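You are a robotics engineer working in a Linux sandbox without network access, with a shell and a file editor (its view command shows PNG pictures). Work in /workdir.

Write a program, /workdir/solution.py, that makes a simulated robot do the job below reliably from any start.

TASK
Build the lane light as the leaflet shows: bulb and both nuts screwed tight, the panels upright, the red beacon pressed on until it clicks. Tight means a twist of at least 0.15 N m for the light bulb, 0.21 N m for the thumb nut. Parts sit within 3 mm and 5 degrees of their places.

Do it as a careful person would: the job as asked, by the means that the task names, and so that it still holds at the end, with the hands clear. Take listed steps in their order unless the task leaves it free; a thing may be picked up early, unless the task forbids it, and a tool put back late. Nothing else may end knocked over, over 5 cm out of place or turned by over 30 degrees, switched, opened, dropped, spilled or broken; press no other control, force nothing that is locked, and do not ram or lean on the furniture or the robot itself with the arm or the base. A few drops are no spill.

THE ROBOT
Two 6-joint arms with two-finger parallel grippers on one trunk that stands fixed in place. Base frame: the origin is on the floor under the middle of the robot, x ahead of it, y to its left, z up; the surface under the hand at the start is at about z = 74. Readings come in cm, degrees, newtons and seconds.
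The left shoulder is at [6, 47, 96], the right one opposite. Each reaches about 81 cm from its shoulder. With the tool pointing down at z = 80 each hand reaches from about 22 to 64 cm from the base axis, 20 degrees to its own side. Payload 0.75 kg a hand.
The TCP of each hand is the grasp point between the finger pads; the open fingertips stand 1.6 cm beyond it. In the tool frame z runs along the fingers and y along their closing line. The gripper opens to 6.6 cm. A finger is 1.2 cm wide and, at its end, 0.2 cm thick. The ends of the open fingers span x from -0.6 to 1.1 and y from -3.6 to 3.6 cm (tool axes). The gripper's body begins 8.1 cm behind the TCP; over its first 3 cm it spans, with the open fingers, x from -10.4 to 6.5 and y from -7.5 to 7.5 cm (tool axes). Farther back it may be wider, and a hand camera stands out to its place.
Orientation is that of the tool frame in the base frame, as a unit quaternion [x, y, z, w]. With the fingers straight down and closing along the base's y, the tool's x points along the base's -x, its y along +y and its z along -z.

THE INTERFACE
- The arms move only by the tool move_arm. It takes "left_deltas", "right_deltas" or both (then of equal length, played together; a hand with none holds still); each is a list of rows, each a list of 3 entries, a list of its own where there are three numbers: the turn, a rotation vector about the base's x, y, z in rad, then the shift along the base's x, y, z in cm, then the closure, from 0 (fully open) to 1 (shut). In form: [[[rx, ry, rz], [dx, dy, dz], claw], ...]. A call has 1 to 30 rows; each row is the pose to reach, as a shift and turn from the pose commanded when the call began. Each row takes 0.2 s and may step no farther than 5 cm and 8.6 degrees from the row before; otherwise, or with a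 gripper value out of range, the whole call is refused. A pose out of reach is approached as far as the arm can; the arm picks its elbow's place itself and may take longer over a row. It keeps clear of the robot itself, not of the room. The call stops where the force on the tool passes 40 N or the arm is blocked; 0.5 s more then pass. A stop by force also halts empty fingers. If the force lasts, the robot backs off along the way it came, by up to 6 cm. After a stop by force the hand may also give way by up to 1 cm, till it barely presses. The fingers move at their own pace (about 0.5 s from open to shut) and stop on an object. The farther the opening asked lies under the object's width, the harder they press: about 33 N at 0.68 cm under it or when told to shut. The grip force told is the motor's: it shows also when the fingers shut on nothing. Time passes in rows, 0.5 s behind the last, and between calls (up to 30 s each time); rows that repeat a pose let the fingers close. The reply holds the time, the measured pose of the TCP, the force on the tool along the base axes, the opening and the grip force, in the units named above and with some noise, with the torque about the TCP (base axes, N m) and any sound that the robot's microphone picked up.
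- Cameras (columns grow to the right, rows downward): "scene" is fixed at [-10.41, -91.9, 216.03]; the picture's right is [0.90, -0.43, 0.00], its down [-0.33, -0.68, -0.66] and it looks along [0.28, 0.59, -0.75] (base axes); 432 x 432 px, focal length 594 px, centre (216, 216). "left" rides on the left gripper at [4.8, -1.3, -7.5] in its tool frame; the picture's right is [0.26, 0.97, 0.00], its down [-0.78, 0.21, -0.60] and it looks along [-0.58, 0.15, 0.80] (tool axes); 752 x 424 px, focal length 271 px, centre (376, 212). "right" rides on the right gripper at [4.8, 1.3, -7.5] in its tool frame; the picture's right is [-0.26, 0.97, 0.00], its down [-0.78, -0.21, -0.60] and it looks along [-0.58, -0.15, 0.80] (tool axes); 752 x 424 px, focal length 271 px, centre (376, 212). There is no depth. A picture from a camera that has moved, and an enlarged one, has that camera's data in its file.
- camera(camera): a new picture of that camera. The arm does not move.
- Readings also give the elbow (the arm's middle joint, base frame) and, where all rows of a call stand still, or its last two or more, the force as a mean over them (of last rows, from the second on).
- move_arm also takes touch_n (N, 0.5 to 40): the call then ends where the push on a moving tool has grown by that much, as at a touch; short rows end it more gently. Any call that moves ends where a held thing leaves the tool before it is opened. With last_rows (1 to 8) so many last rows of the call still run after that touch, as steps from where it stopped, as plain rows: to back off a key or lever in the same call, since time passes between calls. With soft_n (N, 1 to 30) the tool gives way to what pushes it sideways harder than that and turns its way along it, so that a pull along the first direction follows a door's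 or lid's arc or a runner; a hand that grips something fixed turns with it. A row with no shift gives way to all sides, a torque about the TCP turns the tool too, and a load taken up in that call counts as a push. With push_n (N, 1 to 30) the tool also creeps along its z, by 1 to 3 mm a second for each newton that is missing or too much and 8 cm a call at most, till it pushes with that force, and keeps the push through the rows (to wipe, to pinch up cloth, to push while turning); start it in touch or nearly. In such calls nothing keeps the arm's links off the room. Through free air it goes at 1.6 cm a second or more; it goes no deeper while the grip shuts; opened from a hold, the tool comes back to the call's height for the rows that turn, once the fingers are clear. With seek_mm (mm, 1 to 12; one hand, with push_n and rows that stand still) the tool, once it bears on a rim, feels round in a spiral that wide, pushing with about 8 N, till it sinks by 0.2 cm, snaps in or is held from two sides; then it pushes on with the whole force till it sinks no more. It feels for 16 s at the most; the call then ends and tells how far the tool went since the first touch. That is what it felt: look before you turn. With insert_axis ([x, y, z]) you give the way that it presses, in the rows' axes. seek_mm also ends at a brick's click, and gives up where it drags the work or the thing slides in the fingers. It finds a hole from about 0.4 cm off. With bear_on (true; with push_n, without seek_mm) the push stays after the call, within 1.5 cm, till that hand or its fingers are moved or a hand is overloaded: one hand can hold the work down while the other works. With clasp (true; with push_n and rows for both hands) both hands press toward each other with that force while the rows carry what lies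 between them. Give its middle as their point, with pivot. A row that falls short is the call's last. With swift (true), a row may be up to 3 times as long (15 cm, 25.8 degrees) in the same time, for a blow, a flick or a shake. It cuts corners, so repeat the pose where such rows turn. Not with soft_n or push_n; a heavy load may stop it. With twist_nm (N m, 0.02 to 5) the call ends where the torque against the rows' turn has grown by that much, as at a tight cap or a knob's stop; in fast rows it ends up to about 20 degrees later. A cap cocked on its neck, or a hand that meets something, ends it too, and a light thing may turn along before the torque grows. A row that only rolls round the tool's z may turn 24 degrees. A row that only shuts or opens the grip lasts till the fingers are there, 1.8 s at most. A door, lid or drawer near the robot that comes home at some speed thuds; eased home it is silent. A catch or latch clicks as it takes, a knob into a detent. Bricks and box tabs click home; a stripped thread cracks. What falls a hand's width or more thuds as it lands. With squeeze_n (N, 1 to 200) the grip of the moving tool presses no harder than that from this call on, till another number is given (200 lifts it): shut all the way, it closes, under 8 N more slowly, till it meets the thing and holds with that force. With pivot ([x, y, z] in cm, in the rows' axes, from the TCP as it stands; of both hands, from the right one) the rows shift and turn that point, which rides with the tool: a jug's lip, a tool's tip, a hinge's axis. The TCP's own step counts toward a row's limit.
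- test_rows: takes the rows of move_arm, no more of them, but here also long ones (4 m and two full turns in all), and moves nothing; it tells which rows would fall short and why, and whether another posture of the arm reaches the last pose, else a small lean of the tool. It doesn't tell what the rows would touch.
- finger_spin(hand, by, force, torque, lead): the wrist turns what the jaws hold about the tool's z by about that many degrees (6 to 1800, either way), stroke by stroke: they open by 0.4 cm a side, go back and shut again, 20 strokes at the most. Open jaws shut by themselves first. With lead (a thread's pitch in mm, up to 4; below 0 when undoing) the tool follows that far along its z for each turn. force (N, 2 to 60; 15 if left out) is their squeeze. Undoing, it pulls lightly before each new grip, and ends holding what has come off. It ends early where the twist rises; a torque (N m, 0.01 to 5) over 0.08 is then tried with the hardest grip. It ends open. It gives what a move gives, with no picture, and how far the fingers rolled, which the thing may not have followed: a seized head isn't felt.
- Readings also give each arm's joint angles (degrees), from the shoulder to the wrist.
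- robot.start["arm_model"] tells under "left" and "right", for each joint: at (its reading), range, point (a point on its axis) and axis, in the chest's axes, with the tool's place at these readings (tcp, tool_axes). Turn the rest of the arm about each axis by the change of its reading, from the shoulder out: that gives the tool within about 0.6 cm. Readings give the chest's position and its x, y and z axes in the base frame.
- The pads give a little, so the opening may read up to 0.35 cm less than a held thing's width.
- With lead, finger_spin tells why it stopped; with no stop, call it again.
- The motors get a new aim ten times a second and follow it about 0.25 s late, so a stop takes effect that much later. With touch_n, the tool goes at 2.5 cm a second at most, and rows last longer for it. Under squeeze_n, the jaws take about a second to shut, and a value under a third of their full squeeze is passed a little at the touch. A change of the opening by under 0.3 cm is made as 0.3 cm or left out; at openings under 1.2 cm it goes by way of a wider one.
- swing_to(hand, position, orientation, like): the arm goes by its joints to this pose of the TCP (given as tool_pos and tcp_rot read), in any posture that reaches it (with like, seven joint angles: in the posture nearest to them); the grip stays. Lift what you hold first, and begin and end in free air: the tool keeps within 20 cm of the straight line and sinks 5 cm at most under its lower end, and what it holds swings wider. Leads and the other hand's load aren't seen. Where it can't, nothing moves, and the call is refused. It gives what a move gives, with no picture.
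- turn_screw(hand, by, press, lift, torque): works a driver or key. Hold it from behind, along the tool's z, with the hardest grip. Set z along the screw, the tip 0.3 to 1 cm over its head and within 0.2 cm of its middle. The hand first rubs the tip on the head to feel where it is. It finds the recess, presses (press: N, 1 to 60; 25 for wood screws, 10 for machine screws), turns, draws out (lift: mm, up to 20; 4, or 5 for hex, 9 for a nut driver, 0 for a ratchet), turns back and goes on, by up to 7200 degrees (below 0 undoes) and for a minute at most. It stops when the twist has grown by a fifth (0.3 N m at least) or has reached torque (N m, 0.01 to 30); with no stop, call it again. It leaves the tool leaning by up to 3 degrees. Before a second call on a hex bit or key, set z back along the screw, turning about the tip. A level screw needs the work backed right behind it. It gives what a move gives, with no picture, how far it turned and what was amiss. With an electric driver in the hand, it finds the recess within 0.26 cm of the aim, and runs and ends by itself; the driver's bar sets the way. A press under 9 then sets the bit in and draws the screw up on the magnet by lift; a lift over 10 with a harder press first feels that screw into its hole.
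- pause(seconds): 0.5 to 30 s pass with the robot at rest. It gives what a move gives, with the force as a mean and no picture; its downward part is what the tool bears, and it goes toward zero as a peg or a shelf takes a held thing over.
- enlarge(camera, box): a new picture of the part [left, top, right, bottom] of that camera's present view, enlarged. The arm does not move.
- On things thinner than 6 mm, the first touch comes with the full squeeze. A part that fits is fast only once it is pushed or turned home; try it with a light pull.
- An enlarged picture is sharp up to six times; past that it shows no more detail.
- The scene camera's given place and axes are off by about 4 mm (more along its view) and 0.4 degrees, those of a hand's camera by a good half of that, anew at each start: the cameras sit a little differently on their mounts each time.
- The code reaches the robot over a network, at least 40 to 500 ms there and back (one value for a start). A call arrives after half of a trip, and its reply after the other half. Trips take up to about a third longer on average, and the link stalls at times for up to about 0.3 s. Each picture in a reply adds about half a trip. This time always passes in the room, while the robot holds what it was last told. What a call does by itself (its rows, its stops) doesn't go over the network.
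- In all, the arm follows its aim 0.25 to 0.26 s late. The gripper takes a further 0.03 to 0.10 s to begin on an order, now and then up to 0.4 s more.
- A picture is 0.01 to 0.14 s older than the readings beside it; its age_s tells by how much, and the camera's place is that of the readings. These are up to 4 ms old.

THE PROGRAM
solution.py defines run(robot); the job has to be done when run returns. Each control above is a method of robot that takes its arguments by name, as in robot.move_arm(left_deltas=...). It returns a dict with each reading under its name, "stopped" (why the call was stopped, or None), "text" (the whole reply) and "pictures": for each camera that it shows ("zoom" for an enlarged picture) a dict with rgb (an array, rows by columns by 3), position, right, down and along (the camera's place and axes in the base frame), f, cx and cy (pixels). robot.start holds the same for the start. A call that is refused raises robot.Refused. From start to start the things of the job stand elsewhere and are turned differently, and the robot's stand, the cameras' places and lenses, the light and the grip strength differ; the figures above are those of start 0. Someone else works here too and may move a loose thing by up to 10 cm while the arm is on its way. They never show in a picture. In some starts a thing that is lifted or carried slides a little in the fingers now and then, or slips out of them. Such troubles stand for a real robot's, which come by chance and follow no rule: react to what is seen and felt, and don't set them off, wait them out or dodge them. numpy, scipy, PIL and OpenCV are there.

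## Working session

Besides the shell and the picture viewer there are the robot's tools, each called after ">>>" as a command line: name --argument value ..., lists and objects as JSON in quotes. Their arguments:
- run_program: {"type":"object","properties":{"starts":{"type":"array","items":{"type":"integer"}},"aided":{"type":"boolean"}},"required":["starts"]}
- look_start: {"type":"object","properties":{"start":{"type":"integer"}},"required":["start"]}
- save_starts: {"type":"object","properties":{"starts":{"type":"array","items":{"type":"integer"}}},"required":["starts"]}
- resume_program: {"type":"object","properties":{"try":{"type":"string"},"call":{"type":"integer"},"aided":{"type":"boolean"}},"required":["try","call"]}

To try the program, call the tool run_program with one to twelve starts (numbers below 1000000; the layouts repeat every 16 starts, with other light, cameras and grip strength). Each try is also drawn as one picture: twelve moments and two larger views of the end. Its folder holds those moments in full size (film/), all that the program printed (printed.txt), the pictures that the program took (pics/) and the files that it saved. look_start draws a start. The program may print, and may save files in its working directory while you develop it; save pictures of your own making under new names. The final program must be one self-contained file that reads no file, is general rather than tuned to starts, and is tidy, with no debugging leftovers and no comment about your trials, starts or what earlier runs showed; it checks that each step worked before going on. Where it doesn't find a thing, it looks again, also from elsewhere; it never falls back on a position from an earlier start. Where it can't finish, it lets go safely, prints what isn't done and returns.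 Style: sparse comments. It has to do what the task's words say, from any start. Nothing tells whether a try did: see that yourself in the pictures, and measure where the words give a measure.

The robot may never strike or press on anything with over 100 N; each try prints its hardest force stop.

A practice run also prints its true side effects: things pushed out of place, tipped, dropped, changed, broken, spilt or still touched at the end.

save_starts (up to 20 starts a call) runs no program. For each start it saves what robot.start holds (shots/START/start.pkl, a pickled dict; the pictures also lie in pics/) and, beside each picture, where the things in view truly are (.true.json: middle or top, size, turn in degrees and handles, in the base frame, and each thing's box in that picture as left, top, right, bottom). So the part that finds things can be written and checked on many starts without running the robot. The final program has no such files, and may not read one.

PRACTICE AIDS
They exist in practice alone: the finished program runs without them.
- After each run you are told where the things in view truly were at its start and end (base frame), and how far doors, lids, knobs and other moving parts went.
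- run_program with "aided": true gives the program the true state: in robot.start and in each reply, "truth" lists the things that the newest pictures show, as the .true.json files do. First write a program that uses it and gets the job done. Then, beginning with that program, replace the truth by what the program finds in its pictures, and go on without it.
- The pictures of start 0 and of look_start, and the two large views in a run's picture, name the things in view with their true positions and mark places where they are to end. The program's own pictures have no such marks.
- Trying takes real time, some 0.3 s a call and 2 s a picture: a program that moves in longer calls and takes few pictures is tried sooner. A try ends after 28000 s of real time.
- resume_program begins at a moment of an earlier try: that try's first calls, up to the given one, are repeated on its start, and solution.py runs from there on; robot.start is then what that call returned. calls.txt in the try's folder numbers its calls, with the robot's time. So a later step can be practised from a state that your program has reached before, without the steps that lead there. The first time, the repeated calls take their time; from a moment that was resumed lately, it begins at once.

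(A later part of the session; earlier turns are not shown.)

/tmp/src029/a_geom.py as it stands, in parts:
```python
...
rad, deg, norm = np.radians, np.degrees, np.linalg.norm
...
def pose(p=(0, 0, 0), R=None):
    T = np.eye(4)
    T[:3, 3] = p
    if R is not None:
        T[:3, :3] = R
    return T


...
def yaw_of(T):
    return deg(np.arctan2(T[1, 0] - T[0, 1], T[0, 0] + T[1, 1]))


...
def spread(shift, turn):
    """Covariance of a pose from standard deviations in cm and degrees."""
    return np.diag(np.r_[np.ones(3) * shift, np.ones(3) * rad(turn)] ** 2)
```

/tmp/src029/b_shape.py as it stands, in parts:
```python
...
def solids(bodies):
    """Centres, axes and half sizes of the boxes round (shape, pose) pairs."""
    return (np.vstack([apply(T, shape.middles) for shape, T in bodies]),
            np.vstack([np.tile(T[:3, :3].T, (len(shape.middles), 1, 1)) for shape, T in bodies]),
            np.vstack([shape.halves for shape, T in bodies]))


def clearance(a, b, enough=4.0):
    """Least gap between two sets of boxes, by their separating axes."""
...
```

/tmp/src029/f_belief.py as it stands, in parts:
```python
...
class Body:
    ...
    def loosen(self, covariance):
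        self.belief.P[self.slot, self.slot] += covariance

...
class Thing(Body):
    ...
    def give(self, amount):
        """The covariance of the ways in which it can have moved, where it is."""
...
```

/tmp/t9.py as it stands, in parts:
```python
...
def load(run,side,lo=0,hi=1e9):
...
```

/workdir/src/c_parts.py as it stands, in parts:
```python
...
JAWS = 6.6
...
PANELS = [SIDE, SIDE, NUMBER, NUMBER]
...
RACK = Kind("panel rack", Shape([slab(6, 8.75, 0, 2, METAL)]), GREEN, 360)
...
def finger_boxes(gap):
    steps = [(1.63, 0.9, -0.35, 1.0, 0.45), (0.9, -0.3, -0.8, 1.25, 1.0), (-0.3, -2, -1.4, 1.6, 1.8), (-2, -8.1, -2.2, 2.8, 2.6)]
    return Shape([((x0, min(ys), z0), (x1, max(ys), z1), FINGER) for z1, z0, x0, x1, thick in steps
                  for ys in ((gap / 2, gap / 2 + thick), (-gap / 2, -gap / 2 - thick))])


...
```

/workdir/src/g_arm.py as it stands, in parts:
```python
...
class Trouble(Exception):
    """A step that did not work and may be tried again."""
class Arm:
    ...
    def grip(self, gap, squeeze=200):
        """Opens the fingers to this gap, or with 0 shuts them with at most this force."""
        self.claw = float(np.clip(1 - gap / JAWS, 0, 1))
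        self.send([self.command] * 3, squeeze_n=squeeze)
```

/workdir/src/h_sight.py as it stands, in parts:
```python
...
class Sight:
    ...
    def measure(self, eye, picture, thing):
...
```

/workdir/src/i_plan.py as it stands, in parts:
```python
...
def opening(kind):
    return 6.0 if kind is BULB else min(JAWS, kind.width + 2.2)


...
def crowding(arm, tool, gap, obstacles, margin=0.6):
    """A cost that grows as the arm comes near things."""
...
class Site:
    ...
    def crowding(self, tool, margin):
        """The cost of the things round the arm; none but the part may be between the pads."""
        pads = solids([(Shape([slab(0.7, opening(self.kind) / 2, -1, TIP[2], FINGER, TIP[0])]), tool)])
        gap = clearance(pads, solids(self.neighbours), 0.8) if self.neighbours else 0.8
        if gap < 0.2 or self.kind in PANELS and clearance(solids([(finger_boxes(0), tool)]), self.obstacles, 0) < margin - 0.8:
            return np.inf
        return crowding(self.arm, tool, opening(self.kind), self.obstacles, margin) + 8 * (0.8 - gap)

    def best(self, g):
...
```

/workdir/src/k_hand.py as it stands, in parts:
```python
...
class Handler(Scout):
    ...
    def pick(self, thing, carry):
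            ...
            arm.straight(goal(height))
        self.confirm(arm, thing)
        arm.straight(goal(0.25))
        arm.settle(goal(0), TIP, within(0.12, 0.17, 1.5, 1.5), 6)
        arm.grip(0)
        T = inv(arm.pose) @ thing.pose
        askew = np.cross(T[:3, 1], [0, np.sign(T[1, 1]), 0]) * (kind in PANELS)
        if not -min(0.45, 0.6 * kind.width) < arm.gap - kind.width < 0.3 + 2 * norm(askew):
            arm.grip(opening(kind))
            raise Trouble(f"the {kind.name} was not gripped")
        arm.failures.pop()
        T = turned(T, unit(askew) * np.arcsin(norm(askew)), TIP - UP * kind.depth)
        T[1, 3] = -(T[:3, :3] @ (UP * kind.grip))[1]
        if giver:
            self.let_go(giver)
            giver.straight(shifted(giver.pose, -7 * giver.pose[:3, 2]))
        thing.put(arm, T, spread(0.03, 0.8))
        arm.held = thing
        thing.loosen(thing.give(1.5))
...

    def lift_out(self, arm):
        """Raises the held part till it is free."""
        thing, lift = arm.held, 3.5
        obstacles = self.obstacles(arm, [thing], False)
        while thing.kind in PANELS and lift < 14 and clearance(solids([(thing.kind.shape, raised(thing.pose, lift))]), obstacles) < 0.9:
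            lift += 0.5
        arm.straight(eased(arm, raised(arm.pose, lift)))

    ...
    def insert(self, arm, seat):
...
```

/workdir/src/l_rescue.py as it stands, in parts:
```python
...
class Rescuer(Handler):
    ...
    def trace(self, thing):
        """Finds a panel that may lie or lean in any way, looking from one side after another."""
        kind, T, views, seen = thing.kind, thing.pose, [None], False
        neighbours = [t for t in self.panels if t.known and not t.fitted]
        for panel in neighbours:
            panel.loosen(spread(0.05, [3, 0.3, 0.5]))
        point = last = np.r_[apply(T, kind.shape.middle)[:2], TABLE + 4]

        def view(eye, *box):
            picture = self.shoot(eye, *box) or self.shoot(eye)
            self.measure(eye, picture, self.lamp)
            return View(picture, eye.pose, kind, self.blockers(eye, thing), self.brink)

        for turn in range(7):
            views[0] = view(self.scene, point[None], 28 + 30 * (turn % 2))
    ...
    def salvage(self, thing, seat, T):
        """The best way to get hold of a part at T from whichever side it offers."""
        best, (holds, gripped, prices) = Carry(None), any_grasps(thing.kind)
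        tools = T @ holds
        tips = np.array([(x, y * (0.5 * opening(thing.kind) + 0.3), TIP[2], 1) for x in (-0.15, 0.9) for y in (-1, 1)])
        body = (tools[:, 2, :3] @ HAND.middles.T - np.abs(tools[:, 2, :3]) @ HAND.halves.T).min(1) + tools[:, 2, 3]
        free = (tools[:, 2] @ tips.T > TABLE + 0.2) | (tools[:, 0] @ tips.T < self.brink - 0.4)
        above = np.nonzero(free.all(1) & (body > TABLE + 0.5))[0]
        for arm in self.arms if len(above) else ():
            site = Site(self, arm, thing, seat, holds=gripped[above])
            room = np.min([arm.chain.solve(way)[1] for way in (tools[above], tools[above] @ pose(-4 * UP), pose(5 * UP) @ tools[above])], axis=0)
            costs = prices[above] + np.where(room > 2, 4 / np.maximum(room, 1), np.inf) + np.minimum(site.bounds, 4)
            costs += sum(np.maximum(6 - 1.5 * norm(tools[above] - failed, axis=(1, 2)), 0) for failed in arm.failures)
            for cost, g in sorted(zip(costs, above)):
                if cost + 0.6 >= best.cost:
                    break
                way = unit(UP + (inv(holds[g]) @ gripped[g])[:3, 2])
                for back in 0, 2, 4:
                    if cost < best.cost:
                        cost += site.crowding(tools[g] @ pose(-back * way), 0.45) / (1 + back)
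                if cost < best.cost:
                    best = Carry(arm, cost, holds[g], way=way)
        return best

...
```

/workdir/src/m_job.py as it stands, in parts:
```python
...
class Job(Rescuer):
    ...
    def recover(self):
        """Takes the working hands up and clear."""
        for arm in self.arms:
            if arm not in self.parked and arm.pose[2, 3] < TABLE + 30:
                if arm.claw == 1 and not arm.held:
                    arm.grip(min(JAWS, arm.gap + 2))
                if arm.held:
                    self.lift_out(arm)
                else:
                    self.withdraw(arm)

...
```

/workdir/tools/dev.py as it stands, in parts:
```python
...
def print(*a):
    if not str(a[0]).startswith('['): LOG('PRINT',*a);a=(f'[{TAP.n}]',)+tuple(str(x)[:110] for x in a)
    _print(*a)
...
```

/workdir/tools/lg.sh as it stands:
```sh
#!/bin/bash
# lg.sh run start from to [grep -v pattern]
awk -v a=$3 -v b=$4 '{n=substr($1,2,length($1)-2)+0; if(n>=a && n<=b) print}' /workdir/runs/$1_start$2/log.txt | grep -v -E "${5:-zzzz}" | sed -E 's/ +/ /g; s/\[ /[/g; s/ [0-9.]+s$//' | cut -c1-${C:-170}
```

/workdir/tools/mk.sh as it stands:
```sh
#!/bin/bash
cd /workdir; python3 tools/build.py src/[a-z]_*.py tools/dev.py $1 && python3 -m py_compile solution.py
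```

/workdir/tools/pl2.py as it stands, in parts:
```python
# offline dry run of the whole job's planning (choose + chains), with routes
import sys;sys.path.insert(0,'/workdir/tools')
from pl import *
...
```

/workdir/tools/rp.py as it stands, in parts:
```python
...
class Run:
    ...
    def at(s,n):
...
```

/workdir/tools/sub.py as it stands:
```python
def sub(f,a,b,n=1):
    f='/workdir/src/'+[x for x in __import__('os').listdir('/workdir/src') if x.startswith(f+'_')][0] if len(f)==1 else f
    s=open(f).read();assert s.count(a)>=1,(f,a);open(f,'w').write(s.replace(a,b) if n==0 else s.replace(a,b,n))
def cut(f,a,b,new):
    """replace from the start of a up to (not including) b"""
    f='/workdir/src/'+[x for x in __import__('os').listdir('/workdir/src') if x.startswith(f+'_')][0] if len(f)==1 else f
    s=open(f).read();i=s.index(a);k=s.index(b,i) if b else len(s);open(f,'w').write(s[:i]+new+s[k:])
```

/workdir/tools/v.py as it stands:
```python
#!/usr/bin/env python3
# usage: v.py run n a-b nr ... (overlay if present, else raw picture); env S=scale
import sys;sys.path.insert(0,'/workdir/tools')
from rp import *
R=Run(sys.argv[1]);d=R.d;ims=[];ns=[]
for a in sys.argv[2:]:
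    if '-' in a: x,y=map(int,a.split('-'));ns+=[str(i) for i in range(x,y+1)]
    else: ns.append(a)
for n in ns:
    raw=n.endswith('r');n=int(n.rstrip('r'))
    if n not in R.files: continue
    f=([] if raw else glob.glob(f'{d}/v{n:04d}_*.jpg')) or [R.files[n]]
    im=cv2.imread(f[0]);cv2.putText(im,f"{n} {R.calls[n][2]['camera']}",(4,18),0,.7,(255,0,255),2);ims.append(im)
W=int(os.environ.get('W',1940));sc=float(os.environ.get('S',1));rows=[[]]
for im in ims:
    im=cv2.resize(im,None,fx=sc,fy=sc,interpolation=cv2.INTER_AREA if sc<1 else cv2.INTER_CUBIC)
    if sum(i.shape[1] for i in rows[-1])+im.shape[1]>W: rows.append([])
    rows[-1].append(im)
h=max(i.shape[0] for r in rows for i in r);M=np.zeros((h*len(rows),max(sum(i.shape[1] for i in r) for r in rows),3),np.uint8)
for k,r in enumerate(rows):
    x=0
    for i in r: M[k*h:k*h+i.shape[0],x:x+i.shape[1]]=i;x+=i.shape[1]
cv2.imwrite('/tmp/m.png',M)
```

```bash
cd /workdir && C=150 tools/lg.sh 035 1 354 378 "edge|salvage" | uniq | head -70;  C=150 tools/lg.sh 035 1 394 405 "edge|salvage"; S=0.5 tools/v.py 035/1 352-377
```

```text
[357] travel left [44.75 46.16 79.13] miss [-0.11 -0.06 0.07 0.02 -0.08 -0.44]
[358] see left number panel ok 100/109 [0.05 -0.12 0.09 -0.27 -0.51 -0.48]
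[359] straight left [0.06 -0.01 -0.01 0.28 -0.06 0.18] F [-3.2 0.4 2.2]
[360] see left number panel ok 101/108 [-0.03 -0.06 -0. -0.08 -0.13 0.01]
[361] settle left None 1 [-0.32 0.27 0.2 0.36 0.06 0.18] -> [0.08 0.11 0.07 0.07 0.19 0.34]
[362] straight left [-0.38 0.17 -0.41 0.03 0.71 0.13] F [-5.4 0.3 3. ]
[363] see left number panel ok 110/144 [0.13 -0.03 0.1 -0.52 0.67 -2.48]
[364] straight left [-0.01 -0.21 -0.03 -0.09 0.3 -0.2 ] F [-5.8 0.6 2.8]
[365] settle left None 1 [-0.22 -0.1 0.05 -0.09 0.3 -0.2 ] -> [0.08 -0.04 0.11 -0.06 -0.38 -0.13]
[366] send left 3 F [-5.1 -1.5 2. ] T [0.07 0.03 0.08] gap 0.00 [49.94 44.43 77.43] [35.15 -26.53]
[366] grip left (0,) gap 0.00 19.20
[367] grip left (2.6,) gap 2.59 0.00
[367] PRINT setback: the number panel was not gripped
[368] straight left [0.63 0.05 0.24 0.19 -0.95 0.11] F [3. 0.7 -3.2]
[368] STEP number panel t=546
[371] travel left [45.36 47.51 78.79] miss [-0.19 -0.05 -0.05 -0.15 0.19 0.42]
[372] see left number panel ok 47/64 [0.05 -0.56 0.24 7.81 1.52 -2.12]
[373] straight left [-0.29 -0.08 -0.05 0.04 -0.08 0.4 ] F [0.1 0.1 -3. ]
[374] see left number panel NO 34/65 [0.5 -0.17 -0.09 0.53 -0.96 0.31]
[375] settle left None 1 [-0.67 0.15 0.17 0.04 -0.08 0.4 ] -> [0.06 0.05 0.22 0.39 -0.52 -0.21]
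[376] straight left [0.06 0.07 0. -0.13 0.04 0.1 ] F [-1.5 -1.2 1.8]
[377] see left number panel NO 18/52 [-0.18 -0.03 -0.03 -0. 0.27 -0. ]
[377] PRINT setback: the number panel is not where it was
[378] straight left [0.1 0.01 0.05 0.05 -0.18 -0.2 ] F [3.9 0. -2.7]
[378] STEP number panel t=563
[395] travel left [53.06 49.21 78.99] miss [-0.02 -0. -0.39 -0.19 -0.11 0.28]
[396] see left number panel ok 89/97 [0.02 -0.02 0.15 -0.53 -0.24 -0.53]
[397] straight left [-0.08 -0.01 -0.24 -0.54 0.26 0.46] F [1.1 0.3 1.6]
[398] see left number panel ok 101/109 [-0.04 -0.18 0.05 0.83 0.02 0.24]
[399] settle left None 1 [-0.01 0.64 -0.2 -1.35 0.24 0.22] -> [-0.09 -0.12 -0.26 -0.69 0.38 -0.28]
[400] straight left [0.26 0.81 0.6 0.31 -0.5 1.01] F [1.6 5.4 5.1]
[401] see left number panel ok 87/95 [0.05 0.02 0.01 0.03 -0.01 0.11]
[402] straight left [0.23 1.27 0.72 0. -0.43 1.78] F [-4.3 8.9 18.8]
[404] !! row 1 (left hand): the force on the tool passed its limit at 42 N (the readings are from after the stop) []
[404] PRINT setback: the left hand met something
[405] straight left [0.65 0.13 0.69 0.41 -1.74 -0.04] F [0. -0.5 -3.6]
[405] STEP number panel t=611
```

View /tmp/m.png

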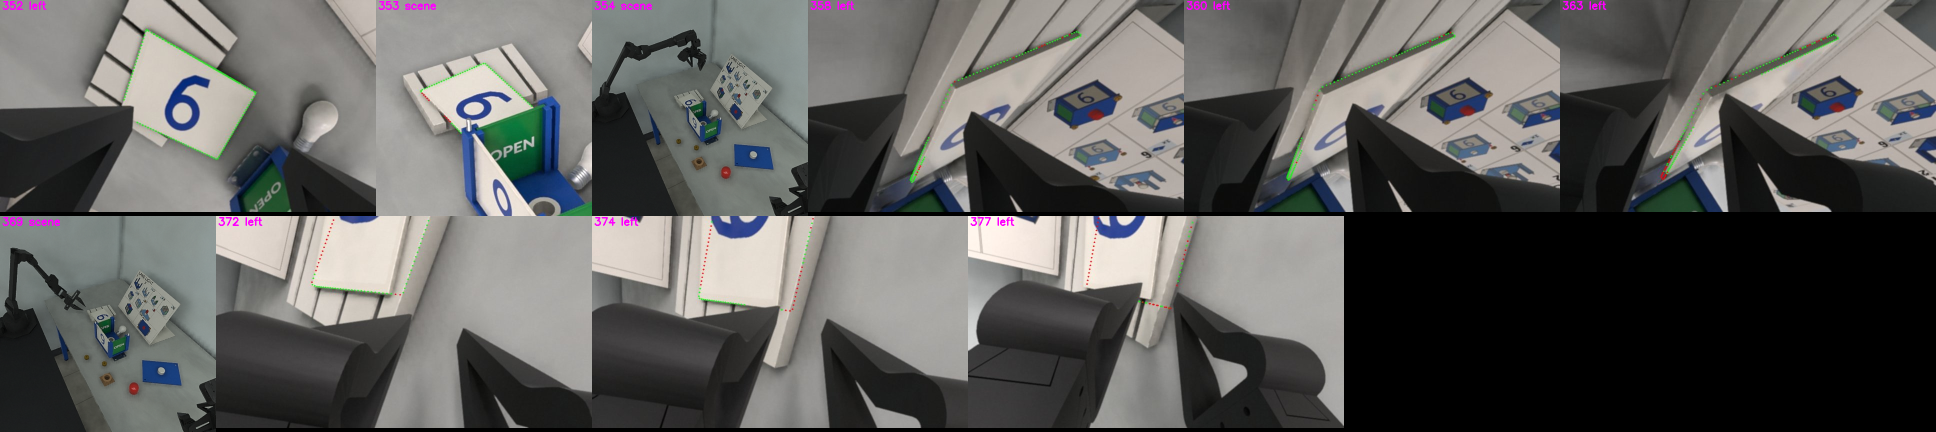

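```bash
cd /workdir && grep -n '!!' runs/035_start7/log.txt | cut -c1-150; C=140 tools/lg.sh 035 7 300 335 "edge|salvage" | uniq | head -50;  C=130 tools/lg.sh 035 6 300 420 "edge|see|straight|settle|grip left \(6|travel|salvage|send" | uniq | head -30
```

```text
519:[332]    !! row 2 (left hand): the force on the tool passed its limit at 62 N (the readings are from after the stop) []
653:[419]    !!  ['heard: thud']
[300] travel left [34.55 50.6 102.2 ] miss [0.14 -0.13 0.02 0.09 -0.06 0.46]
[301] grip left (6.6,) gap 6.60 0.00
[302] see left base ok 18/18 [0.02 0.08 -0.01 0.06 -0.01 0.03]
[303] see left number panel ok 134/134 [0.01 -0. -0.16 0.22 0.18 0.03]
[303] see left number panel ok 60/60 [0. -0.25 -0.02 -0.58 -0.3 0.02]
[304] see scene number panel ok 101/104 [0.16 0.28 -0.23 -0.19 0.04 0.02]
[304] see scene number panel ok 93/98 [-0. 0.01 -0. -0.01 0.01 -0.02]
[304] relocate FOUND number panel [38.94 50.95 76.2 ] lean 90 TRUE [38.2, 51.4, 76.2] tilt 90
[305] plan number panel [36.22 23.49] rest 2.5 l6(1.9) 0
[305] plan number panel [46.88 23.43] rest 2.5 l0(2.0) 0
[306] travel left [33.86 61.09 78.37] miss [-0.02 0.1 -0.12 0.14 0.08 -0.35]
[307] see left number panel ok 57/60 [0.06 -0.2 0.01 0.71 1.41 -0.02]
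[308] straight left [-0.11 0.08 -0.07 -0.05 -0.22 0.25] F [1.8 1.8 -2. ]
[309] see left number panel ok 60/64 [-0.02 0.02 -0.07 0.04 0.18 -0.03]
[310] settle left None 1 [-0.46 0.34 0.14 -0.08 -0.4 0.28] -> [-0.04 0. 0.08 0.23 0.05 0.19]
[311] straight left [-0.31 0.22 -0.08 -0.06 0.71 1.04] F [-4.4 0.2 1.9]
[312] see left number panel ok 68/72 [0.08 -0.1 0.04 0.58 0.33 -0.56]
[313] straight left [0.06 -0.05 0.02 -0.13 -0.09 0.14] F [-3.1 2.4 -2.6]
[315] settle left None 2 [-0.13 0.09 0.11 -0.13 -0.09 0.14] -> [-0.01 0.08 0.03 0.39 0.13 0.05]
[316] send left 3 F [-1.1 0.2 -1.8] T [0.07 0.03 -0.02] gap 0.00 [38.35 57.7 77.38] [35.55 -27.15]
[316] grip left (0,) gap 0.00 16.90
[317] grip left (2.6,) gap 2.60 0.00
[317] PRINT setback: the number panel was not gripped
[318] straight left [0.43 -0.66 -0.08 -0.64 0.26 -0.89] F [1.3 -0.5 -3.4]
[318] STEP number panel t=573
[319] plan number panel [36.26 23.49] rest 2.5 l6(1.9) 0
[319] plan number panel [46.92 23.42] rest 2.5 l0(2.0) 0
[320] travel left [32.26 58.55 79.29] miss [0.06 0.23 0.19 0.35 -0.28 -0.18]
[321] see left number panel ok 70/90 [0.19 -0. 0.61 1.13 -1.63 -0.42]
[322] straight left [-0.1 0.09 -0.01 -0.05 0.28 0.26] F [0.9 1.4 1.7]
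[323] see left number panel ok 74/95 [0.11 -0.06 -0.08 0.1 0.26 -0.29]
[324] settle left None 1 [-0.62 0.39 0.18 -0.14 0.03 0.55] -> [-0. -0. 0.03 0.38 -0.2 0.91]
[325] straight left [-0.29 -0.24 -0.14 -0.2 0.36 -0.09] F [-2. -0.9 1.6]
[326] see left number panel ok 61/84 [0.37 -0.11 -0.15 -0.09 -0.16 -0.33]
[327] straight left [0.01 -0.06 -0. -0.13 -0.16 -0.21] F [-1.8 -1. 1.9]
[330] settle left None 3 [-0.18 0.08 0.09 -0.13 -0.16 -0.21] -> [-0.02 0.08 -0.03 0.44 -0.25 -0.34]
[331] send left 3 F [-0.6 -0.1 0.6] T [0.08 0.07 0.08] gap 0.00 [36.96 54.98 77.6 ] [36.01 -27.45]
[331] grip left (0,) gap 0.00 18.20
[332] !! row 2 (left hand): the force on the tool passed its limit at 62 N (the readings are from after the stop) []
[332] grip left (2.6,) gap 2.55 0.00
[332] PRINT setback: the number panel was not gripped
[333] straight left [0.34 0.03 0.21 0.32 -0.06 0.04] F [1.4 0.9 -3.1]
[333] STEP number panel t=590
[334] plan number panel [36.26 23.49] rest 2.5 l6(1.9) 0
[334] plan number panel [46.92 23.42] rest 2.5 l0(2.0) 0
[300] sink to 2.50 got 2.01 F [1. 0.8 -0.5]
[302] grip right (2.6,) gap 2.64 0.00
[306] check number panel [-5.33 0. 0.03 0.06 0.01]
[306] STEP number panel t=469
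[307] plan number panel [56.69 13.94] rest 2.5 l24(4.2) 0
[307] plan number panel [56.69 13.94] rest 0 l30(4.3) 0
[311] PRINT setback: the number panel is not where it was
[312] STEP number panel t=489
[327] relocate FOUND number panel [58.93 45.27 79.77] lean 6 TRUE [58.5, 45.2, 79.9] tilt 5
[328] plan number panel [56.7 13.94] rest 2.5 l30(4.1) 0
[328] plan number panel [56.7 13.94] rest 0 l30(4.3) 0
[338] grip left (0,) gap 0.31 24.60
[340] pick number panel in hand [-0.09 0. -0.29 0.3 -0.6 0.33]
[340] DROP number panel 5
[341] !! ['heard: thud']
[342] PRINT setback: the number panel slipped out of the fingers
[343] grip left (2.0,) gap 2.01 0.10
[344] STEP number panel t=546
[358] relocate FOUND number panel [58.77 43.75 79.85] lean 5 TRUE [58.3, 43.9, 79.9] tilt 5
[359] plan number panel [56.7 13.92] rest 2.5 l30(4.1) 0
[359] plan number panel [56.7 13.92] rest 0 l30(4.3) 0
[373] grip left (0,) gap 0.31 24.70
[375] pick number panel in hand [-0.08 0. -0.05 0.38 -0.52 0.31]
[382] watch 0.11 [-0.35 -0.34 13.86] lean [1.16 0.63]
[386] watch 0.11 [0.4 0.39 12.17] lean [-0.43 -1.5 ]
[390] watch 0.08 [0.05 0.06 11.43] lean [-0.19 0.06]
[393] sink to 9.70 got 9.54 F [1.5 0. 0.2]
[396] watch 0.09 [0.07 0.2 9.5 ] lean [-0.14 0.19]
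[403] sink to 0.00 got 0.15 F [-2.1 3.5 13.9]
[405] grip left (2.6,) gap 2.64 0.10
```

```bash
cd /workdir && grep -E "DROP|FOUND|shove|PRINT|pick " runs/035_start6/log.txt | sed -E 's/ +/ /g' | cut -c1-140; grep -E "salvage" runs/035_start6/log.txt | sed -E 's/ +/ /g' | cut -c1-140 | uniq; python3 - <<'E'
import pickle,numpy as np
for s in (6,1,7,0,3,4,9):
    log,st,start=pickle.load(open(f'runs/035_start{s}/log.pkl','rb'));last=None;print(s,end=': ')
    for l in log:
        for x in l[3].get('truth') or ():
            if 'rack' in x['name']:
                v=np.r_[x['centre'][:2],x.get('turn',x.get('yaw',0))]
                if last is None or np.abs((v-last)*[1,1,.2]).max()>.5: print(l[0],v,end='; ');last=v
    print()
E
```

```text
[46] pick side panel in hand [ 0.03 -0.01 0.08 0. -0.12 0.02]
[46] DROP side panel 6
[48] PRINT setback: the side panel slipped out of the fingers
[65] relocate FOUND side panel [51.65 42.87 79.96] lean 5 TRUE [51.3, 42.9, 79.9] tilt 5
[78] pick side panel in hand [ 0.04 0.01 -0.06 -0.3 0.2 -0.11]
[128] pick side panel in hand [-0.14 0. -0.1 -0.16 -0.5 -0.14]
[128] DROP side panel 3
[130] PRINT setback: the side panel slipped out of the fingers
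[147] relocate FOUND side panel [52.06 36.83 76.19] lean 90 TRUE [51.7, 36.8, 76.2] tilt 90
[160] pick side panel in hand [ -0.07 5.64 1.7 -36.2 -0.18 -0.17]
[212] pick number panel in hand [-0.11 0.01 0.01 0.13 -0.51 -0.29]
[212] DROP number panel 2
[214] PRINT setback: the number panel slipped out of the fingers
[237] relocate FOUND number panel [63.72 42.52 80.32] lean 29 TRUE [63.3, 42.6, 80.3] tilt 29
[249] pick number panel in hand [-0.74 -3.73 1. 25.27 0.42 25.56]
[270] pick number panel in hand [-0.2 -0. -0.09 0.02 -0.28 -0.02]
[311] PRINT setback: the number panel is not where it was
[327] relocate FOUND number panel [58.93 45.27 79.77] lean 6 TRUE [58.5, 45.2, 79.9] tilt 5
[340] pick number panel in hand [-0.09 0. -0.29 0.3 -0.6 0.33]
[340] DROP number panel 5
[342] PRINT setback: the number panel slipped out of the fingers
[358] relocate FOUND number panel [58.77 43.75 79.85] lean 5 TRUE [58.3, 43.9, 79.9] tilt 5
[375] pick number panel in hand [-0.08 0. -0.05 0.38 -0.52 0.31]
[148] salvage left 4.2 at [ 0.78 0.63 10.47] z [ 0. -0.59 -0.81] way [-0. -0.31 0.95]
[238] salvage left 9.5 at [-6.77 0.3 3.2 ] z [ 0.57 -0.42 -0.71] way [0.05 0.21 0.98]
6: 1 [ 59.3  41.5 -73. ]; 248 [ 56.6  45.3 -93. ]; 
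1: 5 [ 58.  39. -75.]; 236 [ 55.9  43.2 -93. ]; 362 [ 56.8  43.  -93. ]; 364 [ 57.9  42.9 -94. ]; 366 [ 59.3  42.7 -96. ]; 422 [ 60.7  41.2 -93. ]; 465 [ 61.4  40.9 -94. ]; 467 [ 62.2  40.7 -96. ]; 469 [ 63.2  40.6 -99. ]; 
7: 1 [  42.6   47.7 -113. ]; 79 [  41.9   47.9 -124. ]; 181 [  40.5   48.5 -125. ]; 183 [  39.9   49.9 -125. ]; 285 [  40.6   49.4 -124. ]; 313 [  41.6   49.  -128. ]; 331 [  42.4   48.3 -130. ]; 448 [  42.7   47.2 -132. ]; 
0: 1 [ 39.8  42.9 -53. ]; 
3: 1 [  53.4   23.  -113. ]; 
4: 1 [ 44.2  34.1 -90. ]; 
9: 1 [  49.6   38.7 -121. ]; 
```

```bash
cd /workdir && sed -n '/^def clearance/,/^$/p' src/b_shape.py && python3 - <<'E'
import sys; sys.path.insert(0,'/workdir/tools')
from sub import *
sub('i','''        if gap < 0.2 or self.kind in PANELS and clearance(solids([(finger_boxes(0), tool)]), self.obstacles, 0) < margin - 0.8:
            return np.inf
        return crowding(self.arm, tool, opening(self.kind), self.obstacles, margin) + 8 * (0.8 - gap)
''','''        shut = clearance(solids([(finger_boxes(0), tool)]), self.obstacles, 0.5) if self.kind in PANELS else 0.5
        if gap < 0.2 or shut < margin - 0.8:
            return np.inf
        return crowding(self.arm, tool, opening(self.kind), self.obstacles, margin) + 8 * (1.3 - gap - shut)
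''')
sub('k','''            arm.grip(opening(kind))
            raise Trouble(f"the {kind.name} was not gripped")
''','''            thing.known = bool(giver) or carry.way is None
            self.unclench(arm)
            raise Trouble(f"the {kind.name} was not gripped")
''')
sub('k','''    def lift_out(self, arm):
''','''    def unclench(self, arm):
        """Opens fingers that have shut on something which they are not to hold."""
        if arm.claw == 1 and arm.gap > 0.1 and not arm.held:
            arm.grip(min(JAWS, arm.gap + 2))

    def lift_out(self, arm):
''')
sub('m','''                if arm.claw == 1 and not arm.held:
                    arm.grip(min(JAWS, arm.gap + 2))
''','''                self.unclench(arm)
''')
sub('l','''        neighbours = [t for t in self.panels if t.known and not t.fitted]
        for panel in neighbours:
            panel.loosen(spread(0.05, [3, 0.3, 0.5]))
''','''        neighbours = [t for t in (*self.panels, self.rack) if t.known and not t.fitted]
        for other in neighbours:
            other.loosen(other.give(1.5) if other is self.rack else spread(0.05, [3, 0.3, 0.5]))
''')
sub('l','''        for arm in self.arms if len(above) else ():
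''','''        if clearance(solids([(thing.kind.shape, T)]), solids([(RACK.shape, self.rack.pose)])) < -0.4:
            prices = prices + 12 * norm(holds - gripped, axis=(1, 2))  # a skew grip would wrench the rack round
        for arm in self.arms if len(above) else ():
''')
E
cat tools/pl2.py | head -30
```

```text
def clearance(a, b, enough=4.0):
    """Least gap between two sets of boxes, by their separating axes."""
    offset = b[0] - a[0][:, None]
    outside = np.maximum(np.abs(np.einsum("mkx,nmx->nmk", b[1], offset)) - b[2], 0)
    i, j = np.nonzero(norm(outside, axis=2) < norm(a[2], axis=1)[:, None] + enough)
    if not len(i):
        return enough
    axes = np.hstack([a[1][i], b[1][j], np.cross(a[1][i][:, :, None], b[1][j][:, None]).reshape(-1, 9, 3)])
    gaps = np.abs(np.einsum("pkx,px->pk", axes, offset[i, j]))
    for boxes, k in ((a, i), (b, j)):
        gaps -= (np.abs(axes @ boxes[1][k].transpose(0, 2, 1)) * boxes[2][k][:, None]).sum(2)
    length = norm(axes, axis=2)
    return min(enough, np.where(length > 1e-3, gaps / (length + 1e-9), -1e3).max(1).min())
# offline dry run of the whole job's planning (choose + chains), with routes
import sys;sys.path.insert(0,'/workdir/tools')
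from pl import *
YAW={1:18,15:206}
def dry(n,jit=0):
    j=world(n);L=j.lamp;out=[];rng=np.random.default_rng(jit)
    if n in YAW:
        j.bulb.lay(BULB.resting(*{1:(63.4,21.2),15:(63.7,9.7)}[n],YAW[n]))
    for t in j.things[:8]:
        if jit: t.T=shifted(t.T,np.r_[rng.normal(0,.4,2),0])
    j.refresh=lambda:0
    for kind in (BULB,*PANELS,ROOF,NUT,NUT,BEACON):
        if not all(t.known for t in j.things if t.kind is kind): continue
        t0=time.time();t,seat=j.choose(kind);c,b=j.plan(t,seat);s=''
        for _ in range(6):
            if not b and c[-1].seat not in (None,seat) and c[-1].seat.target is None:
                s+=f'{show(c)}>>{c[0].seat.at()[:2,3]} ';t.lay(c[0].seat.at());c,b=j.plan(t,seat)
            if b:
                cb=min((j.plan(b[0],x,[(t.kind.shape,c[0].seat.at())])[0] for x in j.seats[b[0].kind]),key=price);s+=f'[{b[0].kind.name[:4]} {show(cb)}] '
                if np.isinf(price(cb)): break
                b[0].lay(cb[0].seat.at());c,b=j.plan(t,seat)
        dt=time.time()-t0
        out.append(f"{kind.name[:4]}{'*' if kind in PANELS and seat.rest else ''} {s}{show(c)}"+(f' {dt:.0f}s' if dt>8 else ''))
        t.put(L,seat.home,np.zeros((6,6)));t.fitted=True
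    return f"{n} "+' | '.join(out)
if __name__=='__main__':
    from multiprocessing import Pool
    for s in Pool(2).starmap(dry,[(int(a),int(os.environ.get('J',0))) for a in sys.argv[1:]],1): print(s)
```

```bash
cd /workdir && cat > /tmp/a.py <<'E'
import sys;sys.path.insert(0,'/workdir/tools')
from rp import *
for name,ns in (('035/1',(352,353,392,393,437,438)),('035/7',(303,304)),('035/6',(146,147,326,327)),('035/14',(60,61))):
    R=Run(name)
    for n in ns:
        j,eye,pic=R.at(n);b=np.r_[j.rack.pose[:2,3],yaw_of(j.rack.pose)]
        j.rack.loosen(j.rack.give(1.5));f=j.measure(eye,pic,j.rack)
        tr=[np.r_[x['centre'][:2],x.get('turn',x.get('yaw',0))] for l in R.log[:n] for x in l[3].get('truth') or () if 'rack' in x['name']][-1]
        print(name,n,eye.name,f.good,f.count,f.shown,b,np.r_[j.rack.pose[:2,3],yaw_of(j.rack.pose)],tr)
E
python3 /tmp/a.py; time python3 tools/pl2.py 0 1 2 3 7 11 13 15 | cut -c1-330
```

```text
035/1 352 left False 4 40 [ 58.55  38.95 -74.79] [ 58.55  38.95 -74.79] [ 55.9  43.2 -93. ]
035/1 353 scene False 16 75 [ 58.54  38.95 -74.79] [ 58.54  38.95 -74.79] [ 55.9  43.2 -93. ]
035/1 392 left False 13 112 [ 58.56  38.94 -74.79] [ 58.56  38.94 -74.79] [ 59.3  42.7 -96. ]
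035/1 393 scene False 17 78 [ 58.56  38.93 -74.79] [ 58.56  38.93 -74.79] [ 59.3  42.7 -96. ]
035/1 437 left False 14 127 [ 58.57  38.94 -74.78] [ 58.57  38.94 -74.78] [ 60.7  41.1 -92. ]
035/1 438 scene False 18 97 [ 58.57  38.94 -74.78] [ 58.57  38.94 -74.78] [ 60.7  41.1 -92. ]
035/7 303 left False 15 27 [  43.35   47.31 -113.3 ] [  43.35   47.31 -113.3 ] [  40.6   49.4 -124. ]
035/7 304 scene True 47 48 [  43.35   47.31 -113.3 ] [  43.23   47.67 -124.5 ] [  40.6   49.4 -124. ]
035/6 146 left True 49 52 [ 59.68  41.5  -72.77] [ 59.56  41.53 -72.53] [ 59.2  41.5 -73. ]
035/6 147 scene True 60 63 [ 59.68  41.5  -72.77] [ 59.55  41.57 -72.71] [ 59.2  41.5 -73. ]
035/6 326 left False 2 59 [ 59.72  41.48 -72.79] [ 59.72  41.48 -72.79] [ 56.6  45.3 -93. ]
035/6 327 scene False 14 89 [ 59.73  41.47 -72.79] [ 59.73  41.47 -72.79] [ 56.6  45.3 -93. ]
035/14 60 left True 67 69 [ 48.78  36.88 -78.55] [ 48.77  36.86 -78.47] [ 48.   36.8 -78. ]
035/14 61 scene True 51 51 [ 48.79  36.89 -78.56] [ 48.74  36.95 -78.34] [ 48.   36.8 -78. ]
0 bulb l81(9.3) | side l6(2.2) | side l0(1.8) | numb l6(2.1) | numb l0(1.9) | roof r24(3.7)>[ 30. -15.] + l30(3.9) | thum l24(3.3) | thum l12(3.0) | beac r0(1.8)>[30. -9.] + l18(2.5)
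1 bulb l77(3.2) 10s | side l30(4.2) | side l0(2.0) | numb l30(4.6) | numb l0(2.1) | roof [beac r24(3.3)>[51. -4.] + r30(4.2)] r30(4.7)>>[ 41.  -17.5] [thum l0(2.2)>[45. 36.] + l0(1.9)] r42(6.4)>[35. 16.] + l6(2.2) 36s | thum l36(5.1) | thum l0(1.9) | beac r24(3.4)>[35.  4.] + l12(2.1) 10s
2 bulb l63(6.2) | roof r48(6.1) | thum r36(5.3) | thum l12(3.4) | beac r48(6.1)
3 bulb r54(6.6) | side l54(10.6) + r12(0.0) | side l24(4.0) | numb l24(7.6) | numb* l48(6.8) | roof r18(2.6) | thum r18(4.3) | thum r6(2.1) | beac r6(2.6)
7 bulb l72(7.5) | side l0(1.9) | side l6(1.8) | numb l0(2.0) | numb l6(1.9) | roof l30(3.7) | thum l30(5.9) 26s | thum r0(2.3)>[29. -0.] + l0(2.1) 14s | beac r6(2.1)>[31. -0.] + l6(1.9)
11 bulb r72(7.3) | side l48(11.6) + r12(0.0) | side l24(3.8) | numb* l54(7.9) | numb l24(4.0) | roof r24(3.5) | thum r36(4.5) | thum r24(3.6) | beac r24(3.6)
13 bulb l54(7.0) | side l42(6.0) | side l0(1.8) | numb l18(3.0) | numb l6(2.0) | roof r18(2.6) | thum r30(4.8) | thum r18(3.4) | beac r18(3.2)
15 bulb l86(3.4) 10s | side l18(2.7) | side l0(1.8) | numb l18(3.3) | numb l0(2.0) | roof r42(6.1)>[35. 15.] + l0(2.0) | thum r0(2.3)>[33. -7.] + l24(3.1) 13s | thum l24(4.6) | beac r0(1.8)>[35. -9.] + l24(2.9)
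real	1m38.839s
user	2m56.097s
sys	0m0.213s
```

```bash
cd /workdir && sed -i 's/give(1.5)/give(5)/' /tmp/a.py && python3 /tmp/a.py
```

```text
035/1 352 left False 3 40 [ 58.55  38.95 -74.79] [ 58.55  38.95 -74.79] [ 55.9  43.2 -93. ]
035/1 353 scene False 22 75 [ 58.54  38.95 -74.79] [ 58.54  38.95 -74.79] [ 55.9  43.2 -93. ]
035/1 392 left False 18 112 [ 58.56  38.94 -74.79] [ 58.56  38.94 -74.79] [ 59.3  42.7 -96. ]
035/1 393 scene False 24 82 [ 58.56  38.93 -74.79] [ 58.56  38.93 -74.79] [ 59.3  42.7 -96. ]
035/1 437 left True 123 124 [ 58.57  38.94 -74.78] [ 61.22  41.1  -92.39] [ 60.7  41.1 -92. ]
035/1 438 scene False 17 84 [ 58.57  38.94 -74.78] [ 58.57  38.94 -74.78] [ 60.7  41.1 -92. ]
035/7 303 left True 24 24 [  43.35   47.31 -113.3 ] [  43.51   47.31 -124.13] [  40.6   49.4 -124. ]
035/7 304 scene True 47 48 [  43.35   47.31 -113.3 ] [  43.24   47.66 -124.54] [  40.6   49.4 -124. ]
035/6 146 left True 49 52 [ 59.68  41.5  -72.77] [ 59.55  41.53 -72.52] [ 59.2  41.5 -73. ]
035/6 147 scene True 60 63 [ 59.68  41.5  -72.77] [ 59.54  41.57 -72.7 ] [ 59.2  41.5 -73. ]
035/6 326 left False 2 58 [ 59.72  41.48 -72.79] [ 59.72  41.48 -72.79] [ 56.6  45.3 -93. ]
035/6 327 scene False 19 88 [ 59.73  41.47 -72.79] [ 59.73  41.47 -72.79] [ 56.6  45.3 -93. ]
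035/14 60 left True 67 69 [ 48.78  36.88 -78.55] [ 48.77  36.86 -78.47] [ 48.   36.8 -78. ]
035/14 61 scene True 49 51 [ 48.79  36.89 -78.56] [ 48.74  36.95 -78.34] [ 48.   36.8 -78. ]
```

```bash
cd /workdir && sed -i 's/other.give(1.5) if other is self.rack/other.give(4) if other is self.rack/' src/l_rescue.py && tools/mk.sh tools/t2.py
```

```text
(no output)
```

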